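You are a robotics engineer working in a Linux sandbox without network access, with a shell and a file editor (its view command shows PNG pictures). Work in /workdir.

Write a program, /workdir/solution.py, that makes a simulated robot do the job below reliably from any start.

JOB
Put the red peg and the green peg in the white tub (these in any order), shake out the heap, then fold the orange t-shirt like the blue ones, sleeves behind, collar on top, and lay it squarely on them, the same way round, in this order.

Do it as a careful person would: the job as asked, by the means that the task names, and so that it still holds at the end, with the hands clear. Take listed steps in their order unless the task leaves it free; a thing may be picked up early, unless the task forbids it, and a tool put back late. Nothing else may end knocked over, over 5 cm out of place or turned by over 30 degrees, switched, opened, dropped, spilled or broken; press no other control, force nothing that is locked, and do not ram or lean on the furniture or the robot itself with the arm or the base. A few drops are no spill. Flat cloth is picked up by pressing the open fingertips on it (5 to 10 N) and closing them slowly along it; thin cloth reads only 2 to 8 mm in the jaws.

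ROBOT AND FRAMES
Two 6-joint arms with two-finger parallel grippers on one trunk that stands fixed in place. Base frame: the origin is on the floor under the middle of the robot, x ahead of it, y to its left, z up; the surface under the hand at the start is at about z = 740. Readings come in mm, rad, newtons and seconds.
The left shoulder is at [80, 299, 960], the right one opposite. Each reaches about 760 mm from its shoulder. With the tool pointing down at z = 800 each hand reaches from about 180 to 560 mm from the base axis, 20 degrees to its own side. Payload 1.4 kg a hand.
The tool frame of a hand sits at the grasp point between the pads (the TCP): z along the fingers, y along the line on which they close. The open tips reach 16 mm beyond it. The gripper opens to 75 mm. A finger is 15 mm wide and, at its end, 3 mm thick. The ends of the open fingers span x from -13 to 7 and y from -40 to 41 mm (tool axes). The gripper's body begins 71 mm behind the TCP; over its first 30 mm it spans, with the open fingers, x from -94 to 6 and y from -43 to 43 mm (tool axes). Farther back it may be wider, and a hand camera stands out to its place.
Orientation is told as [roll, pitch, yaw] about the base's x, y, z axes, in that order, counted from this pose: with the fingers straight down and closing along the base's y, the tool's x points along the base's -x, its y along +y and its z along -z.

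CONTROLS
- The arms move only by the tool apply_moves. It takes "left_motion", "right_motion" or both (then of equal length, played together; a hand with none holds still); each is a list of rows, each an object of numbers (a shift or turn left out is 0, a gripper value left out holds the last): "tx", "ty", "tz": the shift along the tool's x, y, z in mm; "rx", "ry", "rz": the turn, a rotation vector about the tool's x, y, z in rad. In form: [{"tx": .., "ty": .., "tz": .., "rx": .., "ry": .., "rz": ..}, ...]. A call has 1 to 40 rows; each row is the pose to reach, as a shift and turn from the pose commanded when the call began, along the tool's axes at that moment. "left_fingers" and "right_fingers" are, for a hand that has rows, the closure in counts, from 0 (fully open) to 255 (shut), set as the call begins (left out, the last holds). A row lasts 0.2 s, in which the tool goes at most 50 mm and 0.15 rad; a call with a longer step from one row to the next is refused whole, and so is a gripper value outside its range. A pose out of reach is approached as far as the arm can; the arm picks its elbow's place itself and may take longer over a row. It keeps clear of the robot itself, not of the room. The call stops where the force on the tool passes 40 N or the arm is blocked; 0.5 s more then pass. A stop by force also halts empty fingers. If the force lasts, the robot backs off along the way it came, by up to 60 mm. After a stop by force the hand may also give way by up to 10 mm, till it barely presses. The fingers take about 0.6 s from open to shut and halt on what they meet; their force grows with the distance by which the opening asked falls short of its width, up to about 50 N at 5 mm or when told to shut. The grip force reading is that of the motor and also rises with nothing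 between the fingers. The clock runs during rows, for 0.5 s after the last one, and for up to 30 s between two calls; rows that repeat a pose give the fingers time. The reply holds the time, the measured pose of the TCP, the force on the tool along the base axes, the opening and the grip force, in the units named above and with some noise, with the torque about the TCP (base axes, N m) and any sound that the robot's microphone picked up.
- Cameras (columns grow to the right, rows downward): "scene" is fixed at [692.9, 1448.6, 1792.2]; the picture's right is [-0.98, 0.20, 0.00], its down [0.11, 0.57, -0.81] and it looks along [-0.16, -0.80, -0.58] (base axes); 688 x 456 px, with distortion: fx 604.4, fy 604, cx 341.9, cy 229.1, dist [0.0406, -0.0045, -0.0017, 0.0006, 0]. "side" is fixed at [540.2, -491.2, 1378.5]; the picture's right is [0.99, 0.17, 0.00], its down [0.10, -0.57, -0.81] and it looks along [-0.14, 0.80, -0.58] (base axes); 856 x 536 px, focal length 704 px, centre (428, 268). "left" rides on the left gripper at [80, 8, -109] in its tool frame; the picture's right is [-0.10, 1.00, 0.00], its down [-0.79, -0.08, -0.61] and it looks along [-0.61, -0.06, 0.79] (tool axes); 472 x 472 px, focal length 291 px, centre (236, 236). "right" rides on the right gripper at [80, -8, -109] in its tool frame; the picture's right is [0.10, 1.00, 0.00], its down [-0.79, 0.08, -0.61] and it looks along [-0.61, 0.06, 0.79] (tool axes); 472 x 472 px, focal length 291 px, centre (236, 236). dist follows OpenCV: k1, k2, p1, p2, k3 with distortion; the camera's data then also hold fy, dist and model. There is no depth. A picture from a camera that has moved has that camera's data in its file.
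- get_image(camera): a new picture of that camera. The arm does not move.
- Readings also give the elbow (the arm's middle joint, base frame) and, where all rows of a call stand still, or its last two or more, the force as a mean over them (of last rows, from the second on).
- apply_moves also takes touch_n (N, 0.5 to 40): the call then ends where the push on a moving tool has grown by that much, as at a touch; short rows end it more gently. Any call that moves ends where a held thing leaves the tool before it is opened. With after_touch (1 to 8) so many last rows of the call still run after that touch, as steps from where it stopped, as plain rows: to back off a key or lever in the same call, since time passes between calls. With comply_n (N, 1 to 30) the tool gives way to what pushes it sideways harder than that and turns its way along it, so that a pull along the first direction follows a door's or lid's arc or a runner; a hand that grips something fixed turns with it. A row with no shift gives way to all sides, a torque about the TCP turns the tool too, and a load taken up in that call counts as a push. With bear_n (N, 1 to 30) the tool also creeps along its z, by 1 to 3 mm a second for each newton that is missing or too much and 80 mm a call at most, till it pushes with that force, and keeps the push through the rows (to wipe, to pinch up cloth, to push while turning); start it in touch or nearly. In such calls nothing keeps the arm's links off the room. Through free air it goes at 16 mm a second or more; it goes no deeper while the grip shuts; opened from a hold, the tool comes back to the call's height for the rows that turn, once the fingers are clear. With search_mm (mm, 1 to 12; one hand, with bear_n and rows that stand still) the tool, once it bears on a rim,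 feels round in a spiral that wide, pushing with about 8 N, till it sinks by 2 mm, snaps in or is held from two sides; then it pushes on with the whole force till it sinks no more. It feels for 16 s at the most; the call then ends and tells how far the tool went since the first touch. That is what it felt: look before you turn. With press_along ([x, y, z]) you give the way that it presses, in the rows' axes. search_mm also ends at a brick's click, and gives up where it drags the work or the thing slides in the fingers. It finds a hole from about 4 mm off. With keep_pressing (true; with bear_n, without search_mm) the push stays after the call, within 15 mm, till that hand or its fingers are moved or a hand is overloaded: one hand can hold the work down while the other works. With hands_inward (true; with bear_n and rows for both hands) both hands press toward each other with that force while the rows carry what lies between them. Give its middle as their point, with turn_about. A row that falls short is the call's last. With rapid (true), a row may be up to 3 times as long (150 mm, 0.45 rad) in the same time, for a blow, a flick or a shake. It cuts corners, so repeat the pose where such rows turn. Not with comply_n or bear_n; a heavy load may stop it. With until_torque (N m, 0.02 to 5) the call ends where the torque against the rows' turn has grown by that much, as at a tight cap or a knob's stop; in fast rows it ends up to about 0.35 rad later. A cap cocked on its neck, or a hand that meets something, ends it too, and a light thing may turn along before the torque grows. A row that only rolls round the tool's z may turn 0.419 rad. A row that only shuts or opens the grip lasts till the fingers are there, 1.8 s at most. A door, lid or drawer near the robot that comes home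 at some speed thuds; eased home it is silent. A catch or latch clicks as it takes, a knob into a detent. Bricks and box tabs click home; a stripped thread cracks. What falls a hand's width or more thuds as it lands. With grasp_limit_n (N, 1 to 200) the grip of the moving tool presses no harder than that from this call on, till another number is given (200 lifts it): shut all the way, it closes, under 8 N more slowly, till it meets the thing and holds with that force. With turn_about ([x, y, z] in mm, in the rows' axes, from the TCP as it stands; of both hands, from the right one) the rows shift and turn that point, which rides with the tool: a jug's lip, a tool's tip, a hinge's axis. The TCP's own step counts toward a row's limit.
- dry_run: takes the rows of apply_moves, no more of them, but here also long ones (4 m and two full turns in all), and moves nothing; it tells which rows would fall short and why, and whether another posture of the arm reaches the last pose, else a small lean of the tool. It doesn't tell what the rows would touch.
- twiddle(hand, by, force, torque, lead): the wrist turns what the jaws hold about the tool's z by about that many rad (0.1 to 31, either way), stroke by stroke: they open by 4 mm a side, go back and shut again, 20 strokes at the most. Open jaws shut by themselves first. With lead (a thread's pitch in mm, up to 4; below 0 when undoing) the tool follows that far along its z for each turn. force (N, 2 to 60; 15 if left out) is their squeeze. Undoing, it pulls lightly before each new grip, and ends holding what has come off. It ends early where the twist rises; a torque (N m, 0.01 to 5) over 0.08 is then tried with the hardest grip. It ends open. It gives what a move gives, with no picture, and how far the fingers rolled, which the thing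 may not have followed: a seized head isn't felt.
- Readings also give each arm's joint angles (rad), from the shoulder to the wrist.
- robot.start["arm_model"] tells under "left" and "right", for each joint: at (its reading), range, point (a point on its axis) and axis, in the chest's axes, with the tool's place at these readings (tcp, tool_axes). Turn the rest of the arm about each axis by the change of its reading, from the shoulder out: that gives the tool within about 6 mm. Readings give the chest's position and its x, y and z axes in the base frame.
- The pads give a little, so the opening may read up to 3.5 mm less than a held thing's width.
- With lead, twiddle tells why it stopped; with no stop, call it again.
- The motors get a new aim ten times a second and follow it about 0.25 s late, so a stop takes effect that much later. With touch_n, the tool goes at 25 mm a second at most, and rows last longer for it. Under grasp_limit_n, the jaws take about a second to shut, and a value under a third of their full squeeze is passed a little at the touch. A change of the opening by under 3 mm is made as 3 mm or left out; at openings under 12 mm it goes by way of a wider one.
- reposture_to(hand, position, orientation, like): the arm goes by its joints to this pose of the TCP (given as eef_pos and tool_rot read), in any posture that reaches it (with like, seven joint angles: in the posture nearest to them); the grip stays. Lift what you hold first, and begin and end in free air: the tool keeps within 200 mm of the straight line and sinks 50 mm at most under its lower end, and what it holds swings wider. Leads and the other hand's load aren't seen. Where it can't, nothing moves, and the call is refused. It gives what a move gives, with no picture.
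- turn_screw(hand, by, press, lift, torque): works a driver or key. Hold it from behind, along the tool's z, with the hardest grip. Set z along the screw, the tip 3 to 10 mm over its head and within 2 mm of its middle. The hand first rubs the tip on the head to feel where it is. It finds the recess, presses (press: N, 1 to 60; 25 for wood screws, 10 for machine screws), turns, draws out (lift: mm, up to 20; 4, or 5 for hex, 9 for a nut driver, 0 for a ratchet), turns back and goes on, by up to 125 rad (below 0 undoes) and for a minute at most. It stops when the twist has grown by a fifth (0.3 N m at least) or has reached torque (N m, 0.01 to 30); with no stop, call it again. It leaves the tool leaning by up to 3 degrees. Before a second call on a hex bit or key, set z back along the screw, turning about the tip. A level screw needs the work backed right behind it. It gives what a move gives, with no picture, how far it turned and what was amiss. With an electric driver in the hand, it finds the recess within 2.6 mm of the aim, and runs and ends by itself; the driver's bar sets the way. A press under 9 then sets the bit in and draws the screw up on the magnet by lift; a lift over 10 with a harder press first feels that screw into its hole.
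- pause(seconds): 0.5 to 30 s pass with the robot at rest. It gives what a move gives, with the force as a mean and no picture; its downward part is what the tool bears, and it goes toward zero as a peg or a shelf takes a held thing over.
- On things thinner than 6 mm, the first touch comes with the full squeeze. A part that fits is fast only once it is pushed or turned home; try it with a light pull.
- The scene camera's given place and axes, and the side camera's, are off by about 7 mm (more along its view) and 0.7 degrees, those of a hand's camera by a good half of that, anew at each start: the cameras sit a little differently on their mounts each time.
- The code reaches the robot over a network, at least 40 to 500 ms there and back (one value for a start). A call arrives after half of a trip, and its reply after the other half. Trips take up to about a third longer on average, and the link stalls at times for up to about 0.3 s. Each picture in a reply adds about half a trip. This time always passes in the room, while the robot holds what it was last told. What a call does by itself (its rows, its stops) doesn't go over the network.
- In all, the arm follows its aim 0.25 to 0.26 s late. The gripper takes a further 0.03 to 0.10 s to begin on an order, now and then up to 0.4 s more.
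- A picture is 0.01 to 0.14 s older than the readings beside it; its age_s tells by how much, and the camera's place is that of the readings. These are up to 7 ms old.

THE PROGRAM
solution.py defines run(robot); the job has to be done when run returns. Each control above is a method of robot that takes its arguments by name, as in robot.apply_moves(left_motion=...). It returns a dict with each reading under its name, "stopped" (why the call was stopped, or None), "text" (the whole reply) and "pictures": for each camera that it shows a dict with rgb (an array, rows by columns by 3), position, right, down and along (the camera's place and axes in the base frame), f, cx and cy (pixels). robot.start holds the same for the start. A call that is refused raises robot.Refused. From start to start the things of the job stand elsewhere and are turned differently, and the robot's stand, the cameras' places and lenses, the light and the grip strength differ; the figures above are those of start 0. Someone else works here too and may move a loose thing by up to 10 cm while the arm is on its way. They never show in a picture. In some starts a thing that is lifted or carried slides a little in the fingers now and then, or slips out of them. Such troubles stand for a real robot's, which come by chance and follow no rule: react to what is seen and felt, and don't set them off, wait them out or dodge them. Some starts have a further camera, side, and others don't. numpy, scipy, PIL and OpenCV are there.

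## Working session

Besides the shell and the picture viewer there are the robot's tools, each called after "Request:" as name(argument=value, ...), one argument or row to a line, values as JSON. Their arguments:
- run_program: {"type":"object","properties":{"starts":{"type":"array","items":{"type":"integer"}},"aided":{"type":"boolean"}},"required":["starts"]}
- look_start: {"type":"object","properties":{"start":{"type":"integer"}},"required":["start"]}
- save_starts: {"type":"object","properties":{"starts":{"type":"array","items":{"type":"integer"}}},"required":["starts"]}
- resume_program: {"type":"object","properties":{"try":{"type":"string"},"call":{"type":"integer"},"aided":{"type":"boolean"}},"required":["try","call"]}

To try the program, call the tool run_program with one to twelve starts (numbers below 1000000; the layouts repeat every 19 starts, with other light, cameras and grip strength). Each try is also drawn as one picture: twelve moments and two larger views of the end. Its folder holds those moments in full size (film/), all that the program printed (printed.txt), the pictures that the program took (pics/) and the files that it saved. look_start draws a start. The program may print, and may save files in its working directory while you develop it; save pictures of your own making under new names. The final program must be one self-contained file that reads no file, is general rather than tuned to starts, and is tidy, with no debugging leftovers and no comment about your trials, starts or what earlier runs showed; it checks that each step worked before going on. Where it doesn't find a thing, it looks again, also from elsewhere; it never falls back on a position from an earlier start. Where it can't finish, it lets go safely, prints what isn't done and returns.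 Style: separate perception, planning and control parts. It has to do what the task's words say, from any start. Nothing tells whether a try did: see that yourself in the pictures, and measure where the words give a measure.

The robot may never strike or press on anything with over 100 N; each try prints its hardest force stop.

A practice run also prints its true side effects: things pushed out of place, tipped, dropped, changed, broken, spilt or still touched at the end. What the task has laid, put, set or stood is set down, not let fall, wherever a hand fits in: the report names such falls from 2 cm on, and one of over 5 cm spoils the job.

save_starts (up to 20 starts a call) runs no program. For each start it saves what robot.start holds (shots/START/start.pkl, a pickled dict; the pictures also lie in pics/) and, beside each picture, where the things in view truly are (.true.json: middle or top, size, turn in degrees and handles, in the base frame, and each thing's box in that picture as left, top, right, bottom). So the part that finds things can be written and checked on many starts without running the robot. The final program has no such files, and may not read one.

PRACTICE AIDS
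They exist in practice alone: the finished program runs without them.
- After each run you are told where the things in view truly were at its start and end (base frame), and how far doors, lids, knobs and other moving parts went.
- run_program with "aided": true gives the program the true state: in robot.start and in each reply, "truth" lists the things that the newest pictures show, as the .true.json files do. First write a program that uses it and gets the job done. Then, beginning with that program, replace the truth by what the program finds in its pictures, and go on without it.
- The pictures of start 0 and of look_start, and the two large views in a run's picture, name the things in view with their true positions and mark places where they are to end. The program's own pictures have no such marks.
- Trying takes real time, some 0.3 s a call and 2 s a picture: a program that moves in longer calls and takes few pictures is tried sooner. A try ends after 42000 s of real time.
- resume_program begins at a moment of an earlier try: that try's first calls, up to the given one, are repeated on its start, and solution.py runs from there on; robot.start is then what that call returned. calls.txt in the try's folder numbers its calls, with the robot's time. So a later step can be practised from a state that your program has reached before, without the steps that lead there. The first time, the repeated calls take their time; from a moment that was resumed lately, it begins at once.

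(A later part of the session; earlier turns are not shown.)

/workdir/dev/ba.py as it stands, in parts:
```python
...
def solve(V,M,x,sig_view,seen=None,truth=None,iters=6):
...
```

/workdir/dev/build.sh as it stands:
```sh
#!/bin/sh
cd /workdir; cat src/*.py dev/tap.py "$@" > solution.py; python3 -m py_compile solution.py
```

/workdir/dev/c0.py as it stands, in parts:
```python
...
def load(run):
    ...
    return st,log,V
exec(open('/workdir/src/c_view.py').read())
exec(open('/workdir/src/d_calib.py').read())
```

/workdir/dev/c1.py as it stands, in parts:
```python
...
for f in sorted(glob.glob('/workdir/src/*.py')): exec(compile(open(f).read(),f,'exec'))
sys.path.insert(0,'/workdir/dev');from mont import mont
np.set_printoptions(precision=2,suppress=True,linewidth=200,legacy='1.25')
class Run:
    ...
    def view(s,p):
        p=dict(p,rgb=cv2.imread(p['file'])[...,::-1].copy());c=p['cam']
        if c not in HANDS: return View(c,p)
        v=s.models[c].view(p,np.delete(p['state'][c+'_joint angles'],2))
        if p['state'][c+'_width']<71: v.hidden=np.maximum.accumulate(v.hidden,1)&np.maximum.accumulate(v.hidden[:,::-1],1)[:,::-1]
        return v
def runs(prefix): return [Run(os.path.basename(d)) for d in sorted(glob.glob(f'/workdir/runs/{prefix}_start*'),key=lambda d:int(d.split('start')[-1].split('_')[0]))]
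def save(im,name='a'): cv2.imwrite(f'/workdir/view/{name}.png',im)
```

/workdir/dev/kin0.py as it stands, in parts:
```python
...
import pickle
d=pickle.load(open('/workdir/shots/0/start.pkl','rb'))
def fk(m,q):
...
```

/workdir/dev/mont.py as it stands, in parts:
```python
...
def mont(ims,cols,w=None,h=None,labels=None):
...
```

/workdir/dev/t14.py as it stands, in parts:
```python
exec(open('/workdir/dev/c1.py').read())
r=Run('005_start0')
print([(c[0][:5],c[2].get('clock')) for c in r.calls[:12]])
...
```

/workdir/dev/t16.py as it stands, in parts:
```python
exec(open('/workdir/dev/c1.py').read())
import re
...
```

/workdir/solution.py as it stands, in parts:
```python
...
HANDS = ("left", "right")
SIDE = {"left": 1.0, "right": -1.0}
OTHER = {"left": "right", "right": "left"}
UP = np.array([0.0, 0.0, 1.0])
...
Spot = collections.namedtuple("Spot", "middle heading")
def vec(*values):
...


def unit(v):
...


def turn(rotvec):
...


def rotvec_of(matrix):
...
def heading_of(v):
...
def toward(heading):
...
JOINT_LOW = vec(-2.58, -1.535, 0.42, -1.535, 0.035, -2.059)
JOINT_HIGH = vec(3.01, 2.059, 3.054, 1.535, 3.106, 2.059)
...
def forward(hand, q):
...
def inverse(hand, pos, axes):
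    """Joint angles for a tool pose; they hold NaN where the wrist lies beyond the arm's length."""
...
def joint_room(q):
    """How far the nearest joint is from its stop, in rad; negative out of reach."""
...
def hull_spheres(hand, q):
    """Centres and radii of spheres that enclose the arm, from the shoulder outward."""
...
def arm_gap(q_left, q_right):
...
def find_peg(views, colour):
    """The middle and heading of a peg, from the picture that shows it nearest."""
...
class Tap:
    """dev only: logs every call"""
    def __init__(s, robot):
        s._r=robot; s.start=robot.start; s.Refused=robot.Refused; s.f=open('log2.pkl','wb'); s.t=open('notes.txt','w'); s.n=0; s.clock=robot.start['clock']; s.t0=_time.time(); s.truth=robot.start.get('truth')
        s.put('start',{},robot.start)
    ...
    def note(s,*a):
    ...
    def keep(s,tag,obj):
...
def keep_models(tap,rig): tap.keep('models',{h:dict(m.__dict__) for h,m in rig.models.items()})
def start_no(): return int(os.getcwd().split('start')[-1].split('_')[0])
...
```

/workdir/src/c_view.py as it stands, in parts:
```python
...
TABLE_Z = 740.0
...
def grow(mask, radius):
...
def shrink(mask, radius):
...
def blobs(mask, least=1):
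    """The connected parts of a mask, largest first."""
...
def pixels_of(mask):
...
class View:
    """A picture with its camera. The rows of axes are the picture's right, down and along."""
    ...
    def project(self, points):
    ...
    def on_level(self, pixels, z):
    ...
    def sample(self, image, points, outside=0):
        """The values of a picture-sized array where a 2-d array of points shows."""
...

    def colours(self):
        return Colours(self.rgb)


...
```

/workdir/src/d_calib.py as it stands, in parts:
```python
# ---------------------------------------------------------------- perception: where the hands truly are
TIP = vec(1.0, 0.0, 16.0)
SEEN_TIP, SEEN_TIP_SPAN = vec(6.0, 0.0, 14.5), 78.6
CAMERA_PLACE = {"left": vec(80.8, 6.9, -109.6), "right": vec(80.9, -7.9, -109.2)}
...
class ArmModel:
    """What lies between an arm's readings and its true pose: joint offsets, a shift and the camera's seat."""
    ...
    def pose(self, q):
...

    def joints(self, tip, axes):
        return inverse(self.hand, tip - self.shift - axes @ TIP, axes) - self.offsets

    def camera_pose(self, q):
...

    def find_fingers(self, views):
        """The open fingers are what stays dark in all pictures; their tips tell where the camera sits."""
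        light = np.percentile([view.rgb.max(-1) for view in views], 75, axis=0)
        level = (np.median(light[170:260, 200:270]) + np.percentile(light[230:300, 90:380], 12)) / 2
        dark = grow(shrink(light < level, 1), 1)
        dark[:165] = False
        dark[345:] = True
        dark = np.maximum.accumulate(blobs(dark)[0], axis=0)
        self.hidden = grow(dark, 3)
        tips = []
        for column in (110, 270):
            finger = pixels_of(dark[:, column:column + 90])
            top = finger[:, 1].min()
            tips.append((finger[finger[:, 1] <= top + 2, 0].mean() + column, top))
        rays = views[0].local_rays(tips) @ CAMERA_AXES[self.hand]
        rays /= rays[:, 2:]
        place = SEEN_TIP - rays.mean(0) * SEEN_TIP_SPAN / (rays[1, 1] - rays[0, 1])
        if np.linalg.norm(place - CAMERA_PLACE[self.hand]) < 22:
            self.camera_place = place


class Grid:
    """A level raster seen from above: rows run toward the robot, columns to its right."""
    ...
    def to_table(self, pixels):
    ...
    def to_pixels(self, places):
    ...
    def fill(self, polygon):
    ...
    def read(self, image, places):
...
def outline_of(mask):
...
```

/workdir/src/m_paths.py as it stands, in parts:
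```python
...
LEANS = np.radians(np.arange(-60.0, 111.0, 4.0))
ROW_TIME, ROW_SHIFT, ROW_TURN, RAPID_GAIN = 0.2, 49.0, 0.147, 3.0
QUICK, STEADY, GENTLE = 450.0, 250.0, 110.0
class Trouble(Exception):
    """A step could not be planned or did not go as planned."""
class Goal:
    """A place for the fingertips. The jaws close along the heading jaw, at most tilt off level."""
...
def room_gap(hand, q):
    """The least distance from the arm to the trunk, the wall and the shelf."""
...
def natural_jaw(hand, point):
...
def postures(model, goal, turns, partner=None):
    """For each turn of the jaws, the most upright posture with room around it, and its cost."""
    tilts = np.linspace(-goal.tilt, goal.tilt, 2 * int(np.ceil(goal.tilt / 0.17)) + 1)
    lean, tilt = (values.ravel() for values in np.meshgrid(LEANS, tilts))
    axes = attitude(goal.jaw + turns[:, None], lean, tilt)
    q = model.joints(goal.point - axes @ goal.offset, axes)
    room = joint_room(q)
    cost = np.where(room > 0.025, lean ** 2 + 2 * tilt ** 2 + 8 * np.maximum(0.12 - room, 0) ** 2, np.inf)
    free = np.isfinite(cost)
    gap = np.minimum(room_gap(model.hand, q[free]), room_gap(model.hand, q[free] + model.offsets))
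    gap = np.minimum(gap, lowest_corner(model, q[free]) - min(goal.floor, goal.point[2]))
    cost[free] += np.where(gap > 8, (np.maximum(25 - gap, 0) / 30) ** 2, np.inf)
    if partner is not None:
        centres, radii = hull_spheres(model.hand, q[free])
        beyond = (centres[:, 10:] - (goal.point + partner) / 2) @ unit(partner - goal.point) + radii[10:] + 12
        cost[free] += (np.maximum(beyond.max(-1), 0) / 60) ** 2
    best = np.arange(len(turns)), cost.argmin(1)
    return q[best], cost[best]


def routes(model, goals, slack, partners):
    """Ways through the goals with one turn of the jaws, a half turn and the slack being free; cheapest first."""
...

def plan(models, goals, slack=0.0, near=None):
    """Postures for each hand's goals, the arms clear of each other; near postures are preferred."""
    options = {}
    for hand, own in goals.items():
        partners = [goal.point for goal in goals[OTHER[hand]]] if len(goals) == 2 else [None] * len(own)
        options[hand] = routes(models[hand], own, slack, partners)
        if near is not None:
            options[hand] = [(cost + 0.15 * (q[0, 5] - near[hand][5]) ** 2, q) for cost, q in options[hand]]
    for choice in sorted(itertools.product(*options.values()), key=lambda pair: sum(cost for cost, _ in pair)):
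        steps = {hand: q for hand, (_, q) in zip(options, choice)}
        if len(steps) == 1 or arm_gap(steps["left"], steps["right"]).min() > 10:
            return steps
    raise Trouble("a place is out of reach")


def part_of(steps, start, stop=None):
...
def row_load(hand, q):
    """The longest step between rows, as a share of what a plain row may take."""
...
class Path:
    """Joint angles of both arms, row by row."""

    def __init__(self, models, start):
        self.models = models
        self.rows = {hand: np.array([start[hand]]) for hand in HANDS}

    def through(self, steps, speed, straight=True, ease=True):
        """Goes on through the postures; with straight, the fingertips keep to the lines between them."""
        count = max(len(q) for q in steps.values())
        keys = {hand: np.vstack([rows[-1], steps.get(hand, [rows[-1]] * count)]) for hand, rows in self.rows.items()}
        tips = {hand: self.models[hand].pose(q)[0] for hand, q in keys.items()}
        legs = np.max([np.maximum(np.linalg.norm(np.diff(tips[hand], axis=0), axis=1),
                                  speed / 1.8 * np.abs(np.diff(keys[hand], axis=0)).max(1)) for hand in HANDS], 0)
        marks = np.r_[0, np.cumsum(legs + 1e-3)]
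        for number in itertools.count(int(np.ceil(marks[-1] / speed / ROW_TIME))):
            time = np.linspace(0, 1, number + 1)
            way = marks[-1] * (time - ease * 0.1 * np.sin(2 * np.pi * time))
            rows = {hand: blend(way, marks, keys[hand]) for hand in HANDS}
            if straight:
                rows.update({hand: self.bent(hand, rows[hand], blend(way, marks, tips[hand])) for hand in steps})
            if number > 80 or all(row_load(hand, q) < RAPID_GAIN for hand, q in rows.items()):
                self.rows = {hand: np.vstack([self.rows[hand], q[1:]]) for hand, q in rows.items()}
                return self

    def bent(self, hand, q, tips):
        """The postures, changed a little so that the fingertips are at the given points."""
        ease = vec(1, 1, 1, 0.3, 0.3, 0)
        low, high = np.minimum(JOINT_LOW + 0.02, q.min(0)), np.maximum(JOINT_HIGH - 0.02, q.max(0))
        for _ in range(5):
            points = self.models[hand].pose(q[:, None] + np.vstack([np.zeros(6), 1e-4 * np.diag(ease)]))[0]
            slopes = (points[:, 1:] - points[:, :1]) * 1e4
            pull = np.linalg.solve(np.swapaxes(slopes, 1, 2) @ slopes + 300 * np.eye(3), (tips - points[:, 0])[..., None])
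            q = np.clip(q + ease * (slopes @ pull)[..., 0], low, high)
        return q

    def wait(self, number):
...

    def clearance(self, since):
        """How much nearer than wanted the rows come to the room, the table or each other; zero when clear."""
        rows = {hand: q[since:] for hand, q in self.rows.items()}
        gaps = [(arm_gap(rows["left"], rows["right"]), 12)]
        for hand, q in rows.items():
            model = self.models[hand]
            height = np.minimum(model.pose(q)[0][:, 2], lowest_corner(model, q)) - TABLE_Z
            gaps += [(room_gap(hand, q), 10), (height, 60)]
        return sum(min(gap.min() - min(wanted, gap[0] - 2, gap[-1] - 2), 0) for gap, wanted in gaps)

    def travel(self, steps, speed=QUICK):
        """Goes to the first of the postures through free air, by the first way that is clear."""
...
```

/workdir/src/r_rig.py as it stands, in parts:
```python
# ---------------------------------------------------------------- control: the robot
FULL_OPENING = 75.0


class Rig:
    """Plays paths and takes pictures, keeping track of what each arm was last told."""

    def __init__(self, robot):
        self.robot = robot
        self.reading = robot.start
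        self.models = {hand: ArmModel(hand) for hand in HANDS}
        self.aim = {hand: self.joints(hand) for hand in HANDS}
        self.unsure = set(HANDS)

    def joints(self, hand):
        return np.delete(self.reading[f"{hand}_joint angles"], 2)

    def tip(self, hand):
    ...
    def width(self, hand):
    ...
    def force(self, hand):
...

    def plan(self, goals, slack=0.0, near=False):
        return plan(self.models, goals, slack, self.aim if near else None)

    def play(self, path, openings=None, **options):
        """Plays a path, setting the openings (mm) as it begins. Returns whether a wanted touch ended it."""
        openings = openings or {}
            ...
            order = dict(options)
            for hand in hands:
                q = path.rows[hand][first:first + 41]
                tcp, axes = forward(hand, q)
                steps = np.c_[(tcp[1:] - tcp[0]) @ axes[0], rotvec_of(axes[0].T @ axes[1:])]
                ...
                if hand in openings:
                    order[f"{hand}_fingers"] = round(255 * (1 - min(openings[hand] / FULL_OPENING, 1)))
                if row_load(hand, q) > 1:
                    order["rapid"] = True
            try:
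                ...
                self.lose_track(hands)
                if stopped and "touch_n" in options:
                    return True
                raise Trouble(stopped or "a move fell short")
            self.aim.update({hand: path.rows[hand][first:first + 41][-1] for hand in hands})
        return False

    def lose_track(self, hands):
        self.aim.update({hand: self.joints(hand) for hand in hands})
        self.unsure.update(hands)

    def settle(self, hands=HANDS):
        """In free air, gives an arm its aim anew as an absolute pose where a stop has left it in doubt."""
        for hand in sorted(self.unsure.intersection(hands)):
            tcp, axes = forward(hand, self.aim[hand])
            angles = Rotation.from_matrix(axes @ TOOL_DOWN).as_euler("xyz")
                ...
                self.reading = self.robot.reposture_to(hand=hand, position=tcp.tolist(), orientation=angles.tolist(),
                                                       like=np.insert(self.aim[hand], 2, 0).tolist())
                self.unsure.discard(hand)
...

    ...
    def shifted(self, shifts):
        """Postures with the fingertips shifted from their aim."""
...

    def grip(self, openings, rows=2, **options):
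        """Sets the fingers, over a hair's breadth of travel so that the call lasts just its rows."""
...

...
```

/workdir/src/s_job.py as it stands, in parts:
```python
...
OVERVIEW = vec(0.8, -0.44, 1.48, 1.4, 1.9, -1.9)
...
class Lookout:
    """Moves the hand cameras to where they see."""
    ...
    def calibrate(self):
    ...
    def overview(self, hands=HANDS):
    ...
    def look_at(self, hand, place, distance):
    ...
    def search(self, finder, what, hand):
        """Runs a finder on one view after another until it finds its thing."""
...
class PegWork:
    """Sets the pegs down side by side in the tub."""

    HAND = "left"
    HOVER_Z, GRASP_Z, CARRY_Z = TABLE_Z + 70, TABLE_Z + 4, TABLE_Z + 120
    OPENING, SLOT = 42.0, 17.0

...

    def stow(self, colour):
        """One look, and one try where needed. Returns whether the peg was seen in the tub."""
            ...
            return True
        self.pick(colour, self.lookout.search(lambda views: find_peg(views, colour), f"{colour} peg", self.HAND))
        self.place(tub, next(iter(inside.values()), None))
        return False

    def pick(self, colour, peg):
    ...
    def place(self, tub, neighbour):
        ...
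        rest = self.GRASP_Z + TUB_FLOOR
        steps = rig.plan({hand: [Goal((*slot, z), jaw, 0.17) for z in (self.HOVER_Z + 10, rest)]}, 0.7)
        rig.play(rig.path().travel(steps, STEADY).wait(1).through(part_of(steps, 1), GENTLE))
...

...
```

View /workdir/view/a.png

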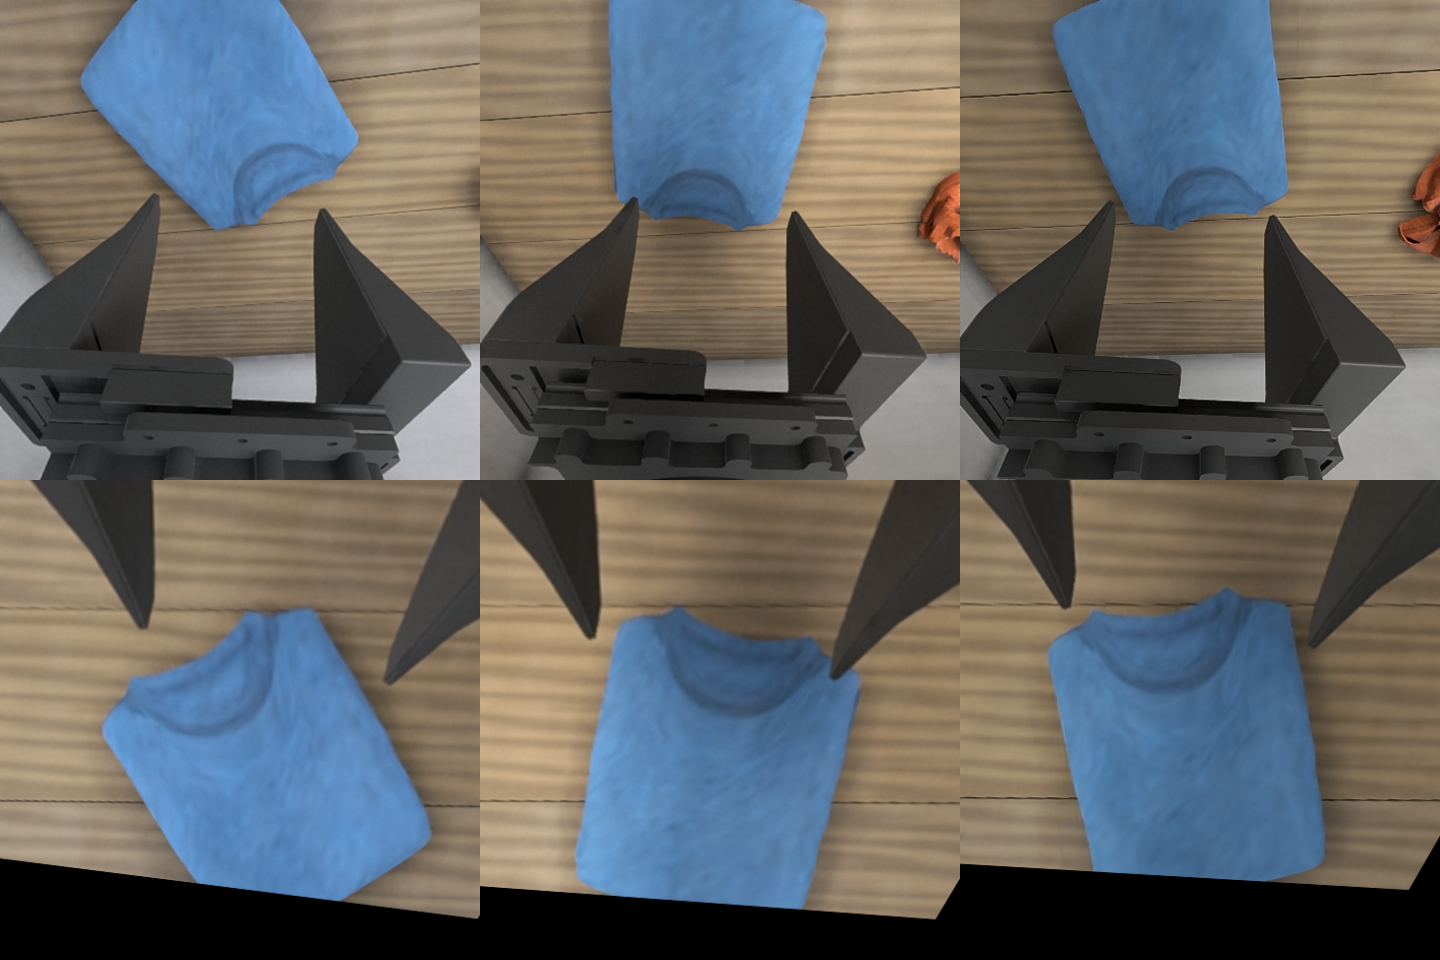

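```bash
cd /workdir && cat > dev/ed.py <<'E'
def sub(f,*pairs):
    p='/workdir/'+f;s=open(p).read()
    for a,b in zip(pairs[::2],pairs[1::2]):
        assert s.count(a)==1,(f,s.count(a),a)
        s=s.replace(a,b)
    open(p,'w').write(s)
def between(f,a,b,new):
    p='/workdir/'+f;s=open(p).read();i=s.index(a);j=s.index(b,i+1) if b else len(s)
    open(p,'w').write(s[:i]+new+s[j:])
E
python3 - <<'E'
import sys;sys.path.insert(0,'/workdir/dev');from ed import *
sub('src/m_paths.py',
'''def plan(models, goals, slack=0.0, near=None):
    """Postures for each hand's goals, the arms clear of each other; near postures are preferred."""''',
'''def plan(models, start, goals, slack):
    """Postures for each hand's goals, the arms clear of each other and the wrists rolling little."""''',
'''        options[hand] = routes(models[hand], own, slack, partners)
        if near is not None:
            options[hand] = [(cost + 0.15 * (q[0, 5] - near[hand][5]) ** 2, q) for cost, q in options[hand]]
''','''        options[hand] = [(cost + 0.02 * (q[0, 5] - start[hand][5]) ** 2, q)
                         for cost, q in routes(models[hand], own, slack, partners)]
''',
'''        if len(steps) == 1 or arm_gap(steps["left"], steps["right"]).min() > 10:''',
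'''        if arm_gap(*(steps.get(hand, start[hand]) for hand in HANDS)).min() > 10:''',
'np.where(gap > 8, (np.maximum(25 - gap, 0) / 30) ** 2, np.inf)','np.where(gap > 4, (np.maximum(18 - gap, 0) / 25) ** 2, np.inf)',
'''    """Joint angles of both arms, row by row."""''','''    """Joint angles of both arms, row by row, and the rows in which a hand presses down."""''',
'''        self.rows = {hand: np.array([start[hand]]) for hand in HANDS}
''','''        self.rows = {hand: np.array([start[hand]]) for hand in HANDS}
        self.presses = {hand: {} for hand in HANDS}
''',
'''    def clearance(self, since):''','''    def press(self, hands, newtons, number):
        """Stays in place and presses. The push grows a little, as still rows would wait for the fingers."""
        for hand in hands:
            self.presses[hand].update({len(self.rows[hand]) + i: newtons + 0.1 * (i + 1) for i in range(number)})
        return self.wait(number)

    def clearance(self, since):''',
'''            points = self.models[hand].pose(q[:, None] + np.vstack([np.zeros(6), 1e-4 * np.diag(ease)]))[0]
            slopes = (points[:, 1:] - points[:, :1]) * 1e4
            pull = np.linalg.solve(np.swapaxes(slopes, 1, 2) @ slopes + 300 * np.eye(3), (tips - points[:, 0])[..., None])
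''','''            slopes = self.models[hand].slopes(q) * ease[:, None]
            miss = tips - self.models[hand].pose(q)[0]
            pull = np.linalg.solve(np.swapaxes(slopes, 1, 2) @ slopes + 300 * np.eye(3), miss[..., None])
''')
sub('src/d_calib.py',
'''    def joints(self, tip, axes):''','''    def slopes(self, q):
        """How far the fingertips go for each joint's turn."""
        points = self.pose(q[..., None, :] + np.vstack([np.zeros(6), 1e-5 * np.eye(6)]))[0]
        return (points[..., 1:, :] - points[..., :1, :]) * 1e5

    def joints(self, tip, axes):''',
'''    def find_fingers(self, views):''','''    def hidden_at(self, opening):
        """What the gripper hides at an opening: the open fingers, smeared inward."""
        hidden = self.hidden.copy()
        for share in np.linspace(0, 1 - opening / FULL_OPENING, 13)[1:] if opening < FULL_OPENING - 2 else ():
            for side, half in ((1, np.s_[:, :236]), (-1, np.s_[:, 236:])):
                shear = np.array([[1, 0.25 * side * share, 26 * side * share], [0, 1, -8 * share]])
                hidden[half] |= cv2.warpAffine(self.hidden[half].astype(np.uint8), shear, hidden[half].shape[::-1]) > 0
        return hidden

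    def find_fingers(self, views):''',
'TIP = vec(1.0, 0.0, 16.0)\n','FULL_OPENING = 75.0\nTIP = vec(1.0, 0.0, 14.5)\n')
between('src/r_rig.py','FULL_OPENING = 75.0','class Rig','''JOINT_STIFFNESS = vec(80e3, 80e3, 80e3, 10e3, 10e3, 10e3)
JOINT_STICKING = vec(0.0035, 0.009, 0.008, 0.006, 0.007, 0.006)
JOINT_BIAS = vec(0.0, 0.004, -0.002, 0.0, 0.0, 0.0)


''')
between('src/r_rig.py','    def plan(self','            try:','''    def plan(self, goals, slack=0.0):
        return plan(self.models, self.aim, goals, slack)

    def orders(self, hand, path):
        """The joint angles to ask for: ahead of the path by what friction and the pressing take."""
        rows, lead = path.rows[hand], self.lead[hand]
        orders = [self.told[hand]]
        for index in range(1, len(rows)):
            lead[:] = np.clip(lead + 2 * (rows[index] - rows[index - 1]), -JOINT_STICKING, JOINT_STICKING)
            order = rows[index] + lead + JOINT_BIAS
            if index in path.presses[hand]:
                order -= path.presses[hand][index] * self.models[hand].slopes(rows[index])[:, 2] / JOINT_STIFFNESS
            orders.append(np.clip(order, JOINT_LOW, JOINT_HIGH))
        return np.array(orders)

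    def play(self, path, openings=None, **options):
        """Plays a path, setting the openings (mm) as it begins."""
        openings = openings or {}
        hands = [hand for hand, rows in path.rows.items() if hand in openings or np.ptp(rows, axis=0).max() > 1e-6]
        orders = {hand: self.orders(hand, path) for hand in hands}
        for first in range(0, len(path.rows["left"]) - 1 if hands else 0, 40):
            order = dict(options)
            for hand in hands:
                q = orders[hand][first:first + 41]
                tcp, axes = forward(hand, q)
                steps = np.c_[(tcp[1:] - tcp[0]) @ axes[0], rotvec_of(axes[0].T @ axes[1:])]
                order[f"{hand}_motion"] = [dict(zip(("tx", "ty", "tz", "rx", "ry", "rz"), row)) for row in steps.tolist()]
                if hand in openings:
                    order[f"{hand}_fingers"] = round(255 * (1 - min(openings[hand] / FULL_OPENING, 1)))
                if row_load(hand, q) > 1:
                    order["rapid"] = True
''')
sub('src/r_rig.py',
'''                if stopped and "touch_n" in options:
                    return True
''','',
'''        return False
''','''            self.told.update({hand: orders[hand][first:first + 41][-1] for hand in hands})
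''',
'''        self.aim = {hand: self.joints(hand) for hand in HANDS}
        self.unsure = set(HANDS)
''','''        self.lead = {hand: np.zeros(6) for hand in HANDS}
        self.aim, self.told, self.unsure = {}, {}, set()
        self.lose_track(HANDS)
''',
'''        self.aim.update({hand: self.joints(hand) for hand in hands})
''','''        for hand in hands:
            self.aim[hand] = self.told[hand] = self.joints(hand)
''',
'tcp, axes = forward(hand, self.aim[hand])','tcp, axes = forward(hand, self.told[hand])',
'like=np.insert(self.aim[hand]','like=np.insert(self.told[hand]')
between('src/r_rig.py','    def grip(',None,'''    def grip(self, openings, rows=1, newtons=0.0, **options):
        self.play(self.path().press(openings, newtons, rows), openings, **options)

    def look(self, camera):
        picture = self.robot.get_image(camera=camera)["pictures"][camera]
        if camera not in HANDS:
            view = View(camera, picture)
        else:
            view = self.models[camera].view(picture, self.joints(camera))
            if self.models[camera].hidden is not None:
                view.hidden = self.models[camera].hidden_at(self.width(camera))
        for hand in HANDS:
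            if hand != camera:
                view.hide(*hull_spheres(hand, self.joints(hand) + self.models[hand].offsets))
        return view
''')
sub('src/m_paths.py','row_load(hand, q) < RAPID_GAIN','row_load(hand, q) < RAPID_LOAD','ROW_TURN, RAPID_GAIN = 0.2, 49.0, 0.147, 3.0','ROW_TURN, RAPID_LOAD = 0.2, 49.0, 0.147, 2.75')
sub('src/c_view.py','''    def colours(self):''','''    def hide(self, centres, radii):
        """Marks as hidden what lies behind some spheres."""
        mask = self.hidden.astype(np.uint8)
        depths = (centres - self.position) @ self.axes[2]
        for pixel, radius, depth in zip(self.project(centres), radii, depths):
            if depth > 2 * radius:
                cv2.circle(mask, pixel.astype(int).tolist(), int(self.focal[0] * radius / depth), 1, -1)
        self.hidden = mask > 0

    def colours(self):''')
sub('src/s_job.py','HOVER_Z, GRASP_Z, CARRY_Z = TABLE_Z + 70, TABLE_Z + 4, TABLE_Z + 120','HOVER_Z, GRASP_Z = TABLE_Z + 85, TABLE_Z + 4',
'42.0, 17.0','42.0, 14.0','self.HOVER_Z + 10, rest','self.HOVER_Z, rest',
'''        self.pick(colour, self.lookout.search(lambda views: find_peg(views, colour), f"{colour} peg", self.HAND))
''','''        peg = find_peg([view], colour)
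        self.pick(colour, peg or self.lookout.search(lambda views: find_peg(views, colour), f"{colour} peg", self.HAND))
''')
sub('dev/c1.py','''        if p['state'][c+'_width']<71: v.hidden=np.maximum.accumulate(v.hidden,1)&np.maximum.accumulate(v.hidden[:,::-1],1)[:,::-1]
''','''        v.hidden=s.models[c].hidden_at(p['state'][c+'_width']);o=OTHER[c]
        v.hide(*hull_spheres(o,np.delete(p['state'][o+'_joint angles'],2)+s.models[o].offsets))
''')
E
cat > src/f_cloth.py <<'E'


# ---------------------------------------------------------------- perception: the orange t-shirt
class Cloth:
    """The shirt from above. A place counts as covered where no picture shows anything else there."""

    def __init__(self, views, z=TABLE_Z + 5):
        self.views = views
        self.grid = grid = Grid((120, 900), (-600, 500), 2.0, z)
        shown, bare, self.printed = np.zeros((3, *grid.shape), bool)
        for view in views:
            colours = view.colours()
            fabric = colours.orange | colours.yellow
            layers = np.dstack([fabric, ~fabric & (colours.light > 25), colours.yellow]) & ~view.hidden[..., None]
            layers = view.sample(layers, grid.points) > 0.5
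            shown, bare, self.printed = shown | layers[..., 0], bare | layers[..., 1], self.printed | layers[..., 2]
        parts = blobs(shrink(grow(shrink(shown & ~bare, 1), 3), 2), 1000)
        if not parts:
            raise Trouble("the orange t-shirt is not in view")
        self.outline = grid.to_table(outline_of(parts[0]))
        self.mask = grid.fill(self.outline)
        self.area = self.mask.sum() * grid.step ** 2
        self.places = grid.to_table(pixels_of(self.mask))
        self.middle = self.places.mean(0)

    def tip_at(self, place, inset=12.0):
        """Where to pinch the part that sticks out at a place on the outline; the heading points outward."""
        outward = unit(place - self.places[np.linalg.norm(self.places - place, axis=1) < 45].mean(0))
        return Spot(place - inset * outward, heading_of(outward))

    def farthest_from(self, place):
        return self.outline[np.linalg.norm(self.outline - place[:2], axis=1).argmax()]
E
cat > dev/e4.py <<'E'

class Exp:
    def __init__(s,robot):
        s.tap=Tap(robot); s.rig=Rig(s.tap); s.look=Lookout(s.rig); s.pegs=PegWork(s.rig,s.look); s.n=start_no()
        s.across=s.n%2; s.slow=(s.n//2)%2; s.fling=(s.n//4)%3
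    def tag(s,t): s.tap.keep('tag',t)
    def truth(s):
        t=[t for t in s.tap.truth if 'orange' in t['name']]
        return np.array(t[0]['own_corners']+[t[0]['neck']]) if t else np.zeros((5,3))
    def held(s,what,hands):
        K=s.truth(); s.tap.note(what,*[(h,s.rig.width(h),np.linalg.norm(K-s.rig.tip(h),axis=1).round().astype(int).tolist()) for h in hands],'span',round(np.linalg.norm(s.rig.tip('left')-s.rig.tip('right'))))
    def pinch(s,spots,across=None):
        rig=s.rig; across=s.across if across is None else across
        goals={h:[Goal((*(p.middle-across*14*toward(p.heading)),TABLE_Z+z),p.heading+across*np.pi/2) for z in (95,2)] for h,p in spots.items()}
        steps=rig.plan(goals,1.25)
        rig.play(rig.path().travel(steps).through(part_of(steps,1),STEADY).press(spots,6,1),{h:70 if across else 56 for h in spots})
        z=[rig.tip(h)[2] for h in spots]
        rig.grip({h:0 for h in spots},rows=4 if s.slow else 2,newtons=7,**({'grasp_limit_n':45} if s.slow else {}))
        s.tap.note('pinch',np.array(z),*[(h,(rig.tip(h)-goals[h][1].point).round(1).tolist(),rig.width(h),rig.force(h)[2].item()) for h in spots])
    def shake(s,path,steps,low):
        for _ in range(2):
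            for k in (low,steps): path.through(part_of(k,-1),2000,ease=False)
        return path
    def hang(s,h):
        rig=s.rig; y=s.y; d=SIDE[h]; t=rig.tip(h)
        P=[(t[0]*.7+120,t[1]*.7,1050),(420,y,1330),(420,y,1225),(380,y-d*150,1290),(370,y+d*290,830)]
        steps=rig.plan({h:[Goal(p,natural_jaw(h,p)) for p in P]},0.5)
        path=rig.path().through(part_of(steps,0,2),QUICK)
        s.shake(path,part_of(steps,0,2),part_of(steps,0,3)); rig.play(path)
        s.tag('hang'); rig.look(OTHER[h]); rig.look('scene'); s.held('hang',[h])
        rig.play(rig.path().through(part_of(steps,3,4),STEADY).through(part_of(steps,4),330))
        s.tag('trail'); c=Cloth([rig.look(OTHER[h])]); s.held('trail',[h])
        far=c.farthest_from(vec(370,y+d*450)); s.length=np.linalg.norm(vec(*far,TABLE_Z)-rig.tip(h)); s.tap.note('length',round(s.length))
        return c.tip_at(far)
    def release(s,hands):
        rig=s.rig; rig.grip({h:30 for h in hands})
        rig.play(rig.path().through(rig.shifted({h:70*UP for h in hands}),STEADY).travel({h:[OVERVIEW] for h in hands}),{h:75 for h in hands}); rig.settle(hands)
    def spread(s,span,drop,name):
        rig=s.rig; y=s.y
        def keys(P,tilt=0.5): return rig.plan({h:[Goal((x,y+SIDE[h]*w/2,z),np.pi/2,tilt) for x,w,z in P] for h in HANDS},0.25)
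        top=min(TABLE_Z+drop+170,1300)
        up=keys([(430,span*0.8,1050),(470,span+20,top),(470,span+10,top-105)])
        path=rig.path().through(part_of(up,0,2),350); s.shake(path,part_of(up,0,2),up); rig.play(path)
        s.tag('held '+name); rig.look('scene'); s.held('spread',HANDS); s.tap.note('asked',round(span+20),rig.force('left'),rig.force('right'))
        w=np.linalg.norm(rig.tip('left')-rig.tip('right'))
        lay=keys([(690,w,TABLE_Z+drop+40),(500,w,TABLE_Z+0.45*drop),(380,w,TABLE_Z+70),(285,w-5,TABLE_Z+18)],0.17)
        path=rig.path()
        if s.fling==0: path.through(part_of(lay,0,1),STEADY).through(part_of(lay,1),STEADY)
        elif s.fling==1: path.through(part_of(lay,0,1),QUICK).through(part_of(lay,1),QUICK)
        else: path.through(keys([(380,w,TABLE_Z+drop+40)]),QUICK).through(part_of(lay,0,1),700,ease=False).through(part_of(lay,1,3),700,ease=False).through(part_of(lay,3),STEADY)
        rig.play(path); s.ends=[rig.tip(h)[:2] for h in HANDS]; s.release(HANDS)
        s.tag('laid '+name); c=Cloth([rig.look(h) for h in HANDS]); s.tap.note('laid',name,round(c.area/100),[t['lies_open'] for t in s.tap.truth if 'orange' in t['name']]); return c
    def both(s,c,a,b,across=None):
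        a,b=sorted([a,b],key=lambda p:-p[1]); near=lambda p:c.outline[np.linalg.norm(c.outline-p[:2],axis=1).argmin()]
        s.pinch({'left':c.tip_at(near(a)),'right':c.tip_at(near(b))},across)
    def go(s):
        rig=s.rig; tap=s.tap
        s.look.calibrate(); keep_models(tap,rig)
        for colour in ('red','green'):
            for k in range(3):
                try:
                    if s.pegs.stow(colour): tap.note(colour,'in'); break
                except Trouble as t:
                    tap.note('trouble',t); rig.play(rig.path().through(rig.shifted({'left':70*UP}),STEADY))
        s.tag('heap'); c=Cloth(s.look.overview()); s.y=c.middle[1]+10
        near=c.outline[c.outline[:,0]<c.middle[0]]; h='right'
        s.pinch({h:c.tip_at(near[np.linalg.norm(near-c.middle,axis=1).argmax()])})
        for k in range(2):
            spot=s.hang(h); s.pinch({OTHER[h]:spot})
            if k==0: s.release([h]); h=OTHER[h]
        c=s.spread(min(s.length,600),360,'diagonal')
        a,b=s.ends; p3=c.outline[c.outline[:,0].argmax()]
        far=c.outline[(c.outline@unit(vec(-.4,1 if np.linalg.norm(a-p3)>np.linalg.norm(b-p3) else -1))).argmax()]
        K=s.truth(); tap.note('chosen',np.linalg.norm(K[:,:2]-p3,axis=1).round(),np.linalg.norm(K[:,:2]-far,axis=1).round())
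        s.both(c,p3,far); c=s.spread(490,420,'sleeves')
        K=s.truth(); s.both(c,K[0],K[1]); c=s.spread(300,450,'hem')
        s.tag('close')
        for h in HANDS:
            s.look.look_at(h,c.middle+(-40,SIDE[h]*60),450); s.look.overview([h])
        tap.note('end')
def run(robot):
    e=Exp(robot)
    try: e.go()
    except Exception:
        e.tap.note(traceback.format_exc()); print('EXC')
E
dev/build.sh dev/e4.py
cat > dev/fake.py <<'E'
import sys,os,pickle,time
os.makedirs('/tmp/f_start%s'%sys.argv[1],exist_ok=True);os.chdir('/tmp/f_start%s'%sys.argv[1])
exec(open('/workdir/dev/c1.py').read())
ref=Run('005_start0')
exec(compile(open('/workdir/solution.py').read(),'/workdir/solution.py','exec'))
class Fake:
    class Refused(Exception): pass
    def __init__(s):
        s.start=pickle.load(open(f'/workdir/shots/0/start.pkl','rb')); s.r=dict(s.start); s.q={h:np.delete(s.r[h+'_joint angles'],2) for h in HANDS}; s.t=0
        s.g=Grid((100,920),(-700,520),2,745); s.tex=np.zeros((*s.g.shape,3),np.uint8)+np.uint8((160,135,108))
        half=np.array([(0,55),(25,150),(75,250),(165,215),(140,150),(430,150)]);P=np.vstack([half,half[::-1]*(1,-1)])+(260,0)
        s.tex[s.g.fill(P)]=(200,100,62); s.truth=[dict(name='orange',own_corners=[[690,150,740],[690,-150,740],[335,250,740],[335,-250,740]],neck=[260,0,740],lies_open=1)]
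    def apply_moves(s,**kw):
        for h in HANDS:
            if h+'_motion' not in kw: continue
            p,R=forward(h,s.q[h]); n=len(kw[h+'_motion']); Q=[s.q[h]]
            for row in kw[h+'_motion']:
                v=list(row.values()); q=inverse(h,p+R@v[:3],R@turn(v[3:])); assert joint_room(q)>-1e-6,q; Q.append(q)
            assert row_load(h,np.array(Q))<=(3.05 if kw.get('rapid') else 1.02),row_load(h,np.array(Q))
            if room_gap(h,np.array(Q)).min()<0: print('ROOM',room_gap(h,np.array(Q)).min())
            s.q[h]=q; s.r[h+'_joint angles']=np.insert(q,2,0)
            if h+'_fingers' in kw: s.r[h+'_width']=max(7,75-75*kw[h+'_fingers']/255)
        s.t+=n*.2+.8; s.r['clock']=s.t
        if len(sys.argv)>2: print('move',n,[k for k in kw if 'motion' not in k],[forward(h,s.q[h])[0].round().astype(int).tolist() for h in HANDS])
        s.r['stopped']=None; return dict(s.r,pictures={})
    def reposture_to(s,**kw): return dict(s.r,pictures={})
    def get_image(s,camera):
        s.t+=.4;p=dict(s.start['pictures'][camera])
        if camera in HANDS:
            pos,ax=ArmModel(camera).camera_pose(s.q[camera]); p.update(position=pos,right=ax[0],down=ax[1],along=ax[2])
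        v=View(camera,p);H,W=v.rgb.shape[:2];uv=s.g.to_pixels(v.on_level(np.dstack(np.meshgrid(np.arange(W),np.arange(H))),745)).astype(np.float32)
        p['rgb']=cv2.remap(s.tex,uv[...,0],uv[...,1],cv2.INTER_LINEAR); return dict(stopped=None,text='',pictures={camera:p},truth=s.truth)
def cal(self):
    for h in HANDS: self.rig.models[h].hidden=ref.models[h].hidden
Lookout.calibrate=cal; PegWork.stow=lambda s,c:True
t=time.time();run(Fake());print(open('notes.txt').read()[-1500:],time.time()-t)
E
python3 dev/fake.py 8 v | cut -c1-170; python3 dev/fake.py 3 | tail -3
python3 - <<'E'
exec(open('/workdir/dev/c1.py').read())
r=Run('006_start6');t=0
for name,kw,rep,_,_ in r.calls:
    if 'grasp_limit_n' in kw: print(len(kw['left_motion']),round(rep['clock']-t,1),rep['left_width'],rep['left_finger_force'])
    t=rep.get('clock',t)
ims=[]
for p in [p for p in r.pics if p['cam']=='left'][-3:-1]:
    v=r.view(p);im=v.rgb[...,::-1].copy();im[v.hidden,2]=160;ims.append(im)
save(mont(ims,2))
E
```

```text
move 11 ['left_fingers', 'rapid', 'right_fingers'] [[294, 193, 1223], [293, -194, 1216]]
move 21 ['right_fingers', 'rapid'] [[294, 193, 1223], [324, 211, 715]]
move 2 ['right_fingers'] [[294, 193, 1223], [321, 206, 709]]
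move 12 ['rapid'] [[294, 193, 1223], [408, -2, 1341]]
move 14 ['rapid'] [[294, 193, 1223], [375, -282, 842]]
move 15 ['left_fingers', 'rapid'] [[335, 241, 744], [375, -282, 842]]
move 2 ['left_fingers'] [[334, 242, 743], [375, -282, 842]]
move 1 ['right_fingers'] [[334, 242, 743], [375, -282, 842]]
move 13 ['right_fingers', 'rapid'] [[334, 242, 743], [292, -194, 1221]]
move 17 ['rapid'] [[407, 17, 1335], [292, -194, 1221]]
move 14 ['rapid'] [[374, 301, 842], [292, -194, 1221]]
move 16 ['right_fingers', 'rapid'] [[374, 301, 842], [333, -242, 745]]
move 2 ['right_fingers'] [[374, 301, 842], [333, -242, 743]]
move 16 ['rapid'] [[457, 300, 1278], [457, -283, 1284]]
move 15 ['rapid'] [[286, 295, 769], [286, -276, 769]]
move 1 ['left_fingers', 'right_fingers'] [[286, 295, 769], [286, -276, 769]]
move 14 ['left_fingers', 'rapid', 'right_fingers'] [[292, 194, 1221], [292, -194, 1221]]
move 16 ['left_fingers', 'rapid', 'right_fingers'] [[646, 155, 706], [333, -240, 745]]
move 2 ['left_fingers', 'right_fingers'] [[640, 157, 698], [333, -241, 743]]
move 18 ['rapid'] [[456, 264, 1308], [456, -245, 1308]]
move 14 ['rapid'] [[286, 260, 769], [286, -241, 769]]
move 1 ['left_fingers', 'right_fingers'] [[286, 260, 769], [286, -241, 769]]
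move 14 ['left_fingers', 'rapid', 'right_fingers'] [[292, 194, 1221], [292, -194, 1221]]
move 11 ['left_fingers', 'rapid', 'right_fingers'] [[646, 155, 706], [643, -156, 706]]
move 2 ['left_fingers', 'right_fingers'] [[640, 157, 698], [636, -157, 698]]
move 18 ['rapid'] [[456, 173, 1313], [454, -151, 1312]]
move 15 ['rapid'] [[286, 168, 768], [286, -149, 768]]
move 1 ['left_fingers', 'right_fingers'] [[286, 168, 768], [286, -149, 768]]
move 14 ['left_fingers', 'rapid', 'right_fingers'] [[292, 194, 1221], [292, -194, 1221]]
move 9 ['rapid'] [[325, 116, 1042], [292, -194, 1221]]
move 9 ['left_fingers', 'rapid'] [[293, 194, 1216], [292, -194, 1221]]
move 9 ['rapid'] [[293, 194, 1216], [324, -116, 1043]]
move 9 ['right_fingers', 'rapid'] [[293, 194, 1216], [293, -194, 1216]]
[0 0s 0m] red in
[0 0s 0m] green in
[7 10s 0m] pinch [701.49] ('right', [-15.8, -29.8, -46.7], 7, -0.1)
[10 13s 0m] hang ('right', 7, [672, 675, 650, 656, 618]) span 249
[12 18s 0m] trail ('right', 7, [542, 354, 540, 101, 316]) span 614
[12 18s 0m] length 540
[14 23s 0m] pinch [729.96] ('left', [-6.7, 3.1, -13.4], 7, 0.0)
[19 32s 0m] hang ('left', 7, [666, 670, 644, 651, 612]) span 260
[21 36s 0m] trail ('left', 7, [362, 558, 109, 560, 334]) span 629
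[21 36s 0m] length 560
[23 42s 0m] pinch [730.07] ('right', [-6.8, -3.3, -13.3], 7, -0.1)
[25 46s 0m] spread ('left', 7, [594, 730, 550, 776, 645]) ('right', 7, [723, 595, 766, 554, 640]) span 581
[25 46s 0m] asked 580 [-0.5  0.8  0. ] [ 0.1  0.3 -0.1]
[30 54s 0m] laid diagonal 1465 [1]
[30 54s 0m] chosen [  2. 298. 369. 533. 455.] [534. 369. 498.   2. 259.]
[32 60s 0m] pinch [693.06 730.04] ('left', [-37.6, 11.3, -56.5], 7, 0.0) ('right', [-6.9, -3.4, -13.3], 7, -0.1)
[34 65s 0m] spread ('left', 7, [614, 732, 577, 773, 655]) ('right', 7, [721, 610, 760, 577, 647]) span 509
[34 65s 0m] asked 510 [-0.5  0.8  0. ] [ 0.1  0.3 -0.1]
[39 73s 0m] laid sleeves 1465 [1]
[41 78s 0m] pinch [693.06 692.87] ('left', [-37.6, 11.3, -56.5], 7, 0.0) ('right', [-39.0, -11.2, -56.7], 7, -0.1)
[43 83s 0m] spread ('left', 7, [609, 688, 588, 718, 627]) ('right', 7, [679, 609, 707, 591, 623]) span 322
[43 83s 0m] asked 320 [-0.5  0.8  0. ] [ 0.1  0.3 -0.1]
[48 92s 0m] laid hem 1465 [1]
[56 104s 0m] end
 1.410055160522461
[48 92s 0m] laid hem 1465 [1]
[56 104s 0m] end
 1.6712830066680908
5 3.3 20.3 16.8
2 1.4 32.2 0.1
5 3.3 21.1 17.3
2 1.4 33.2 0.0
```

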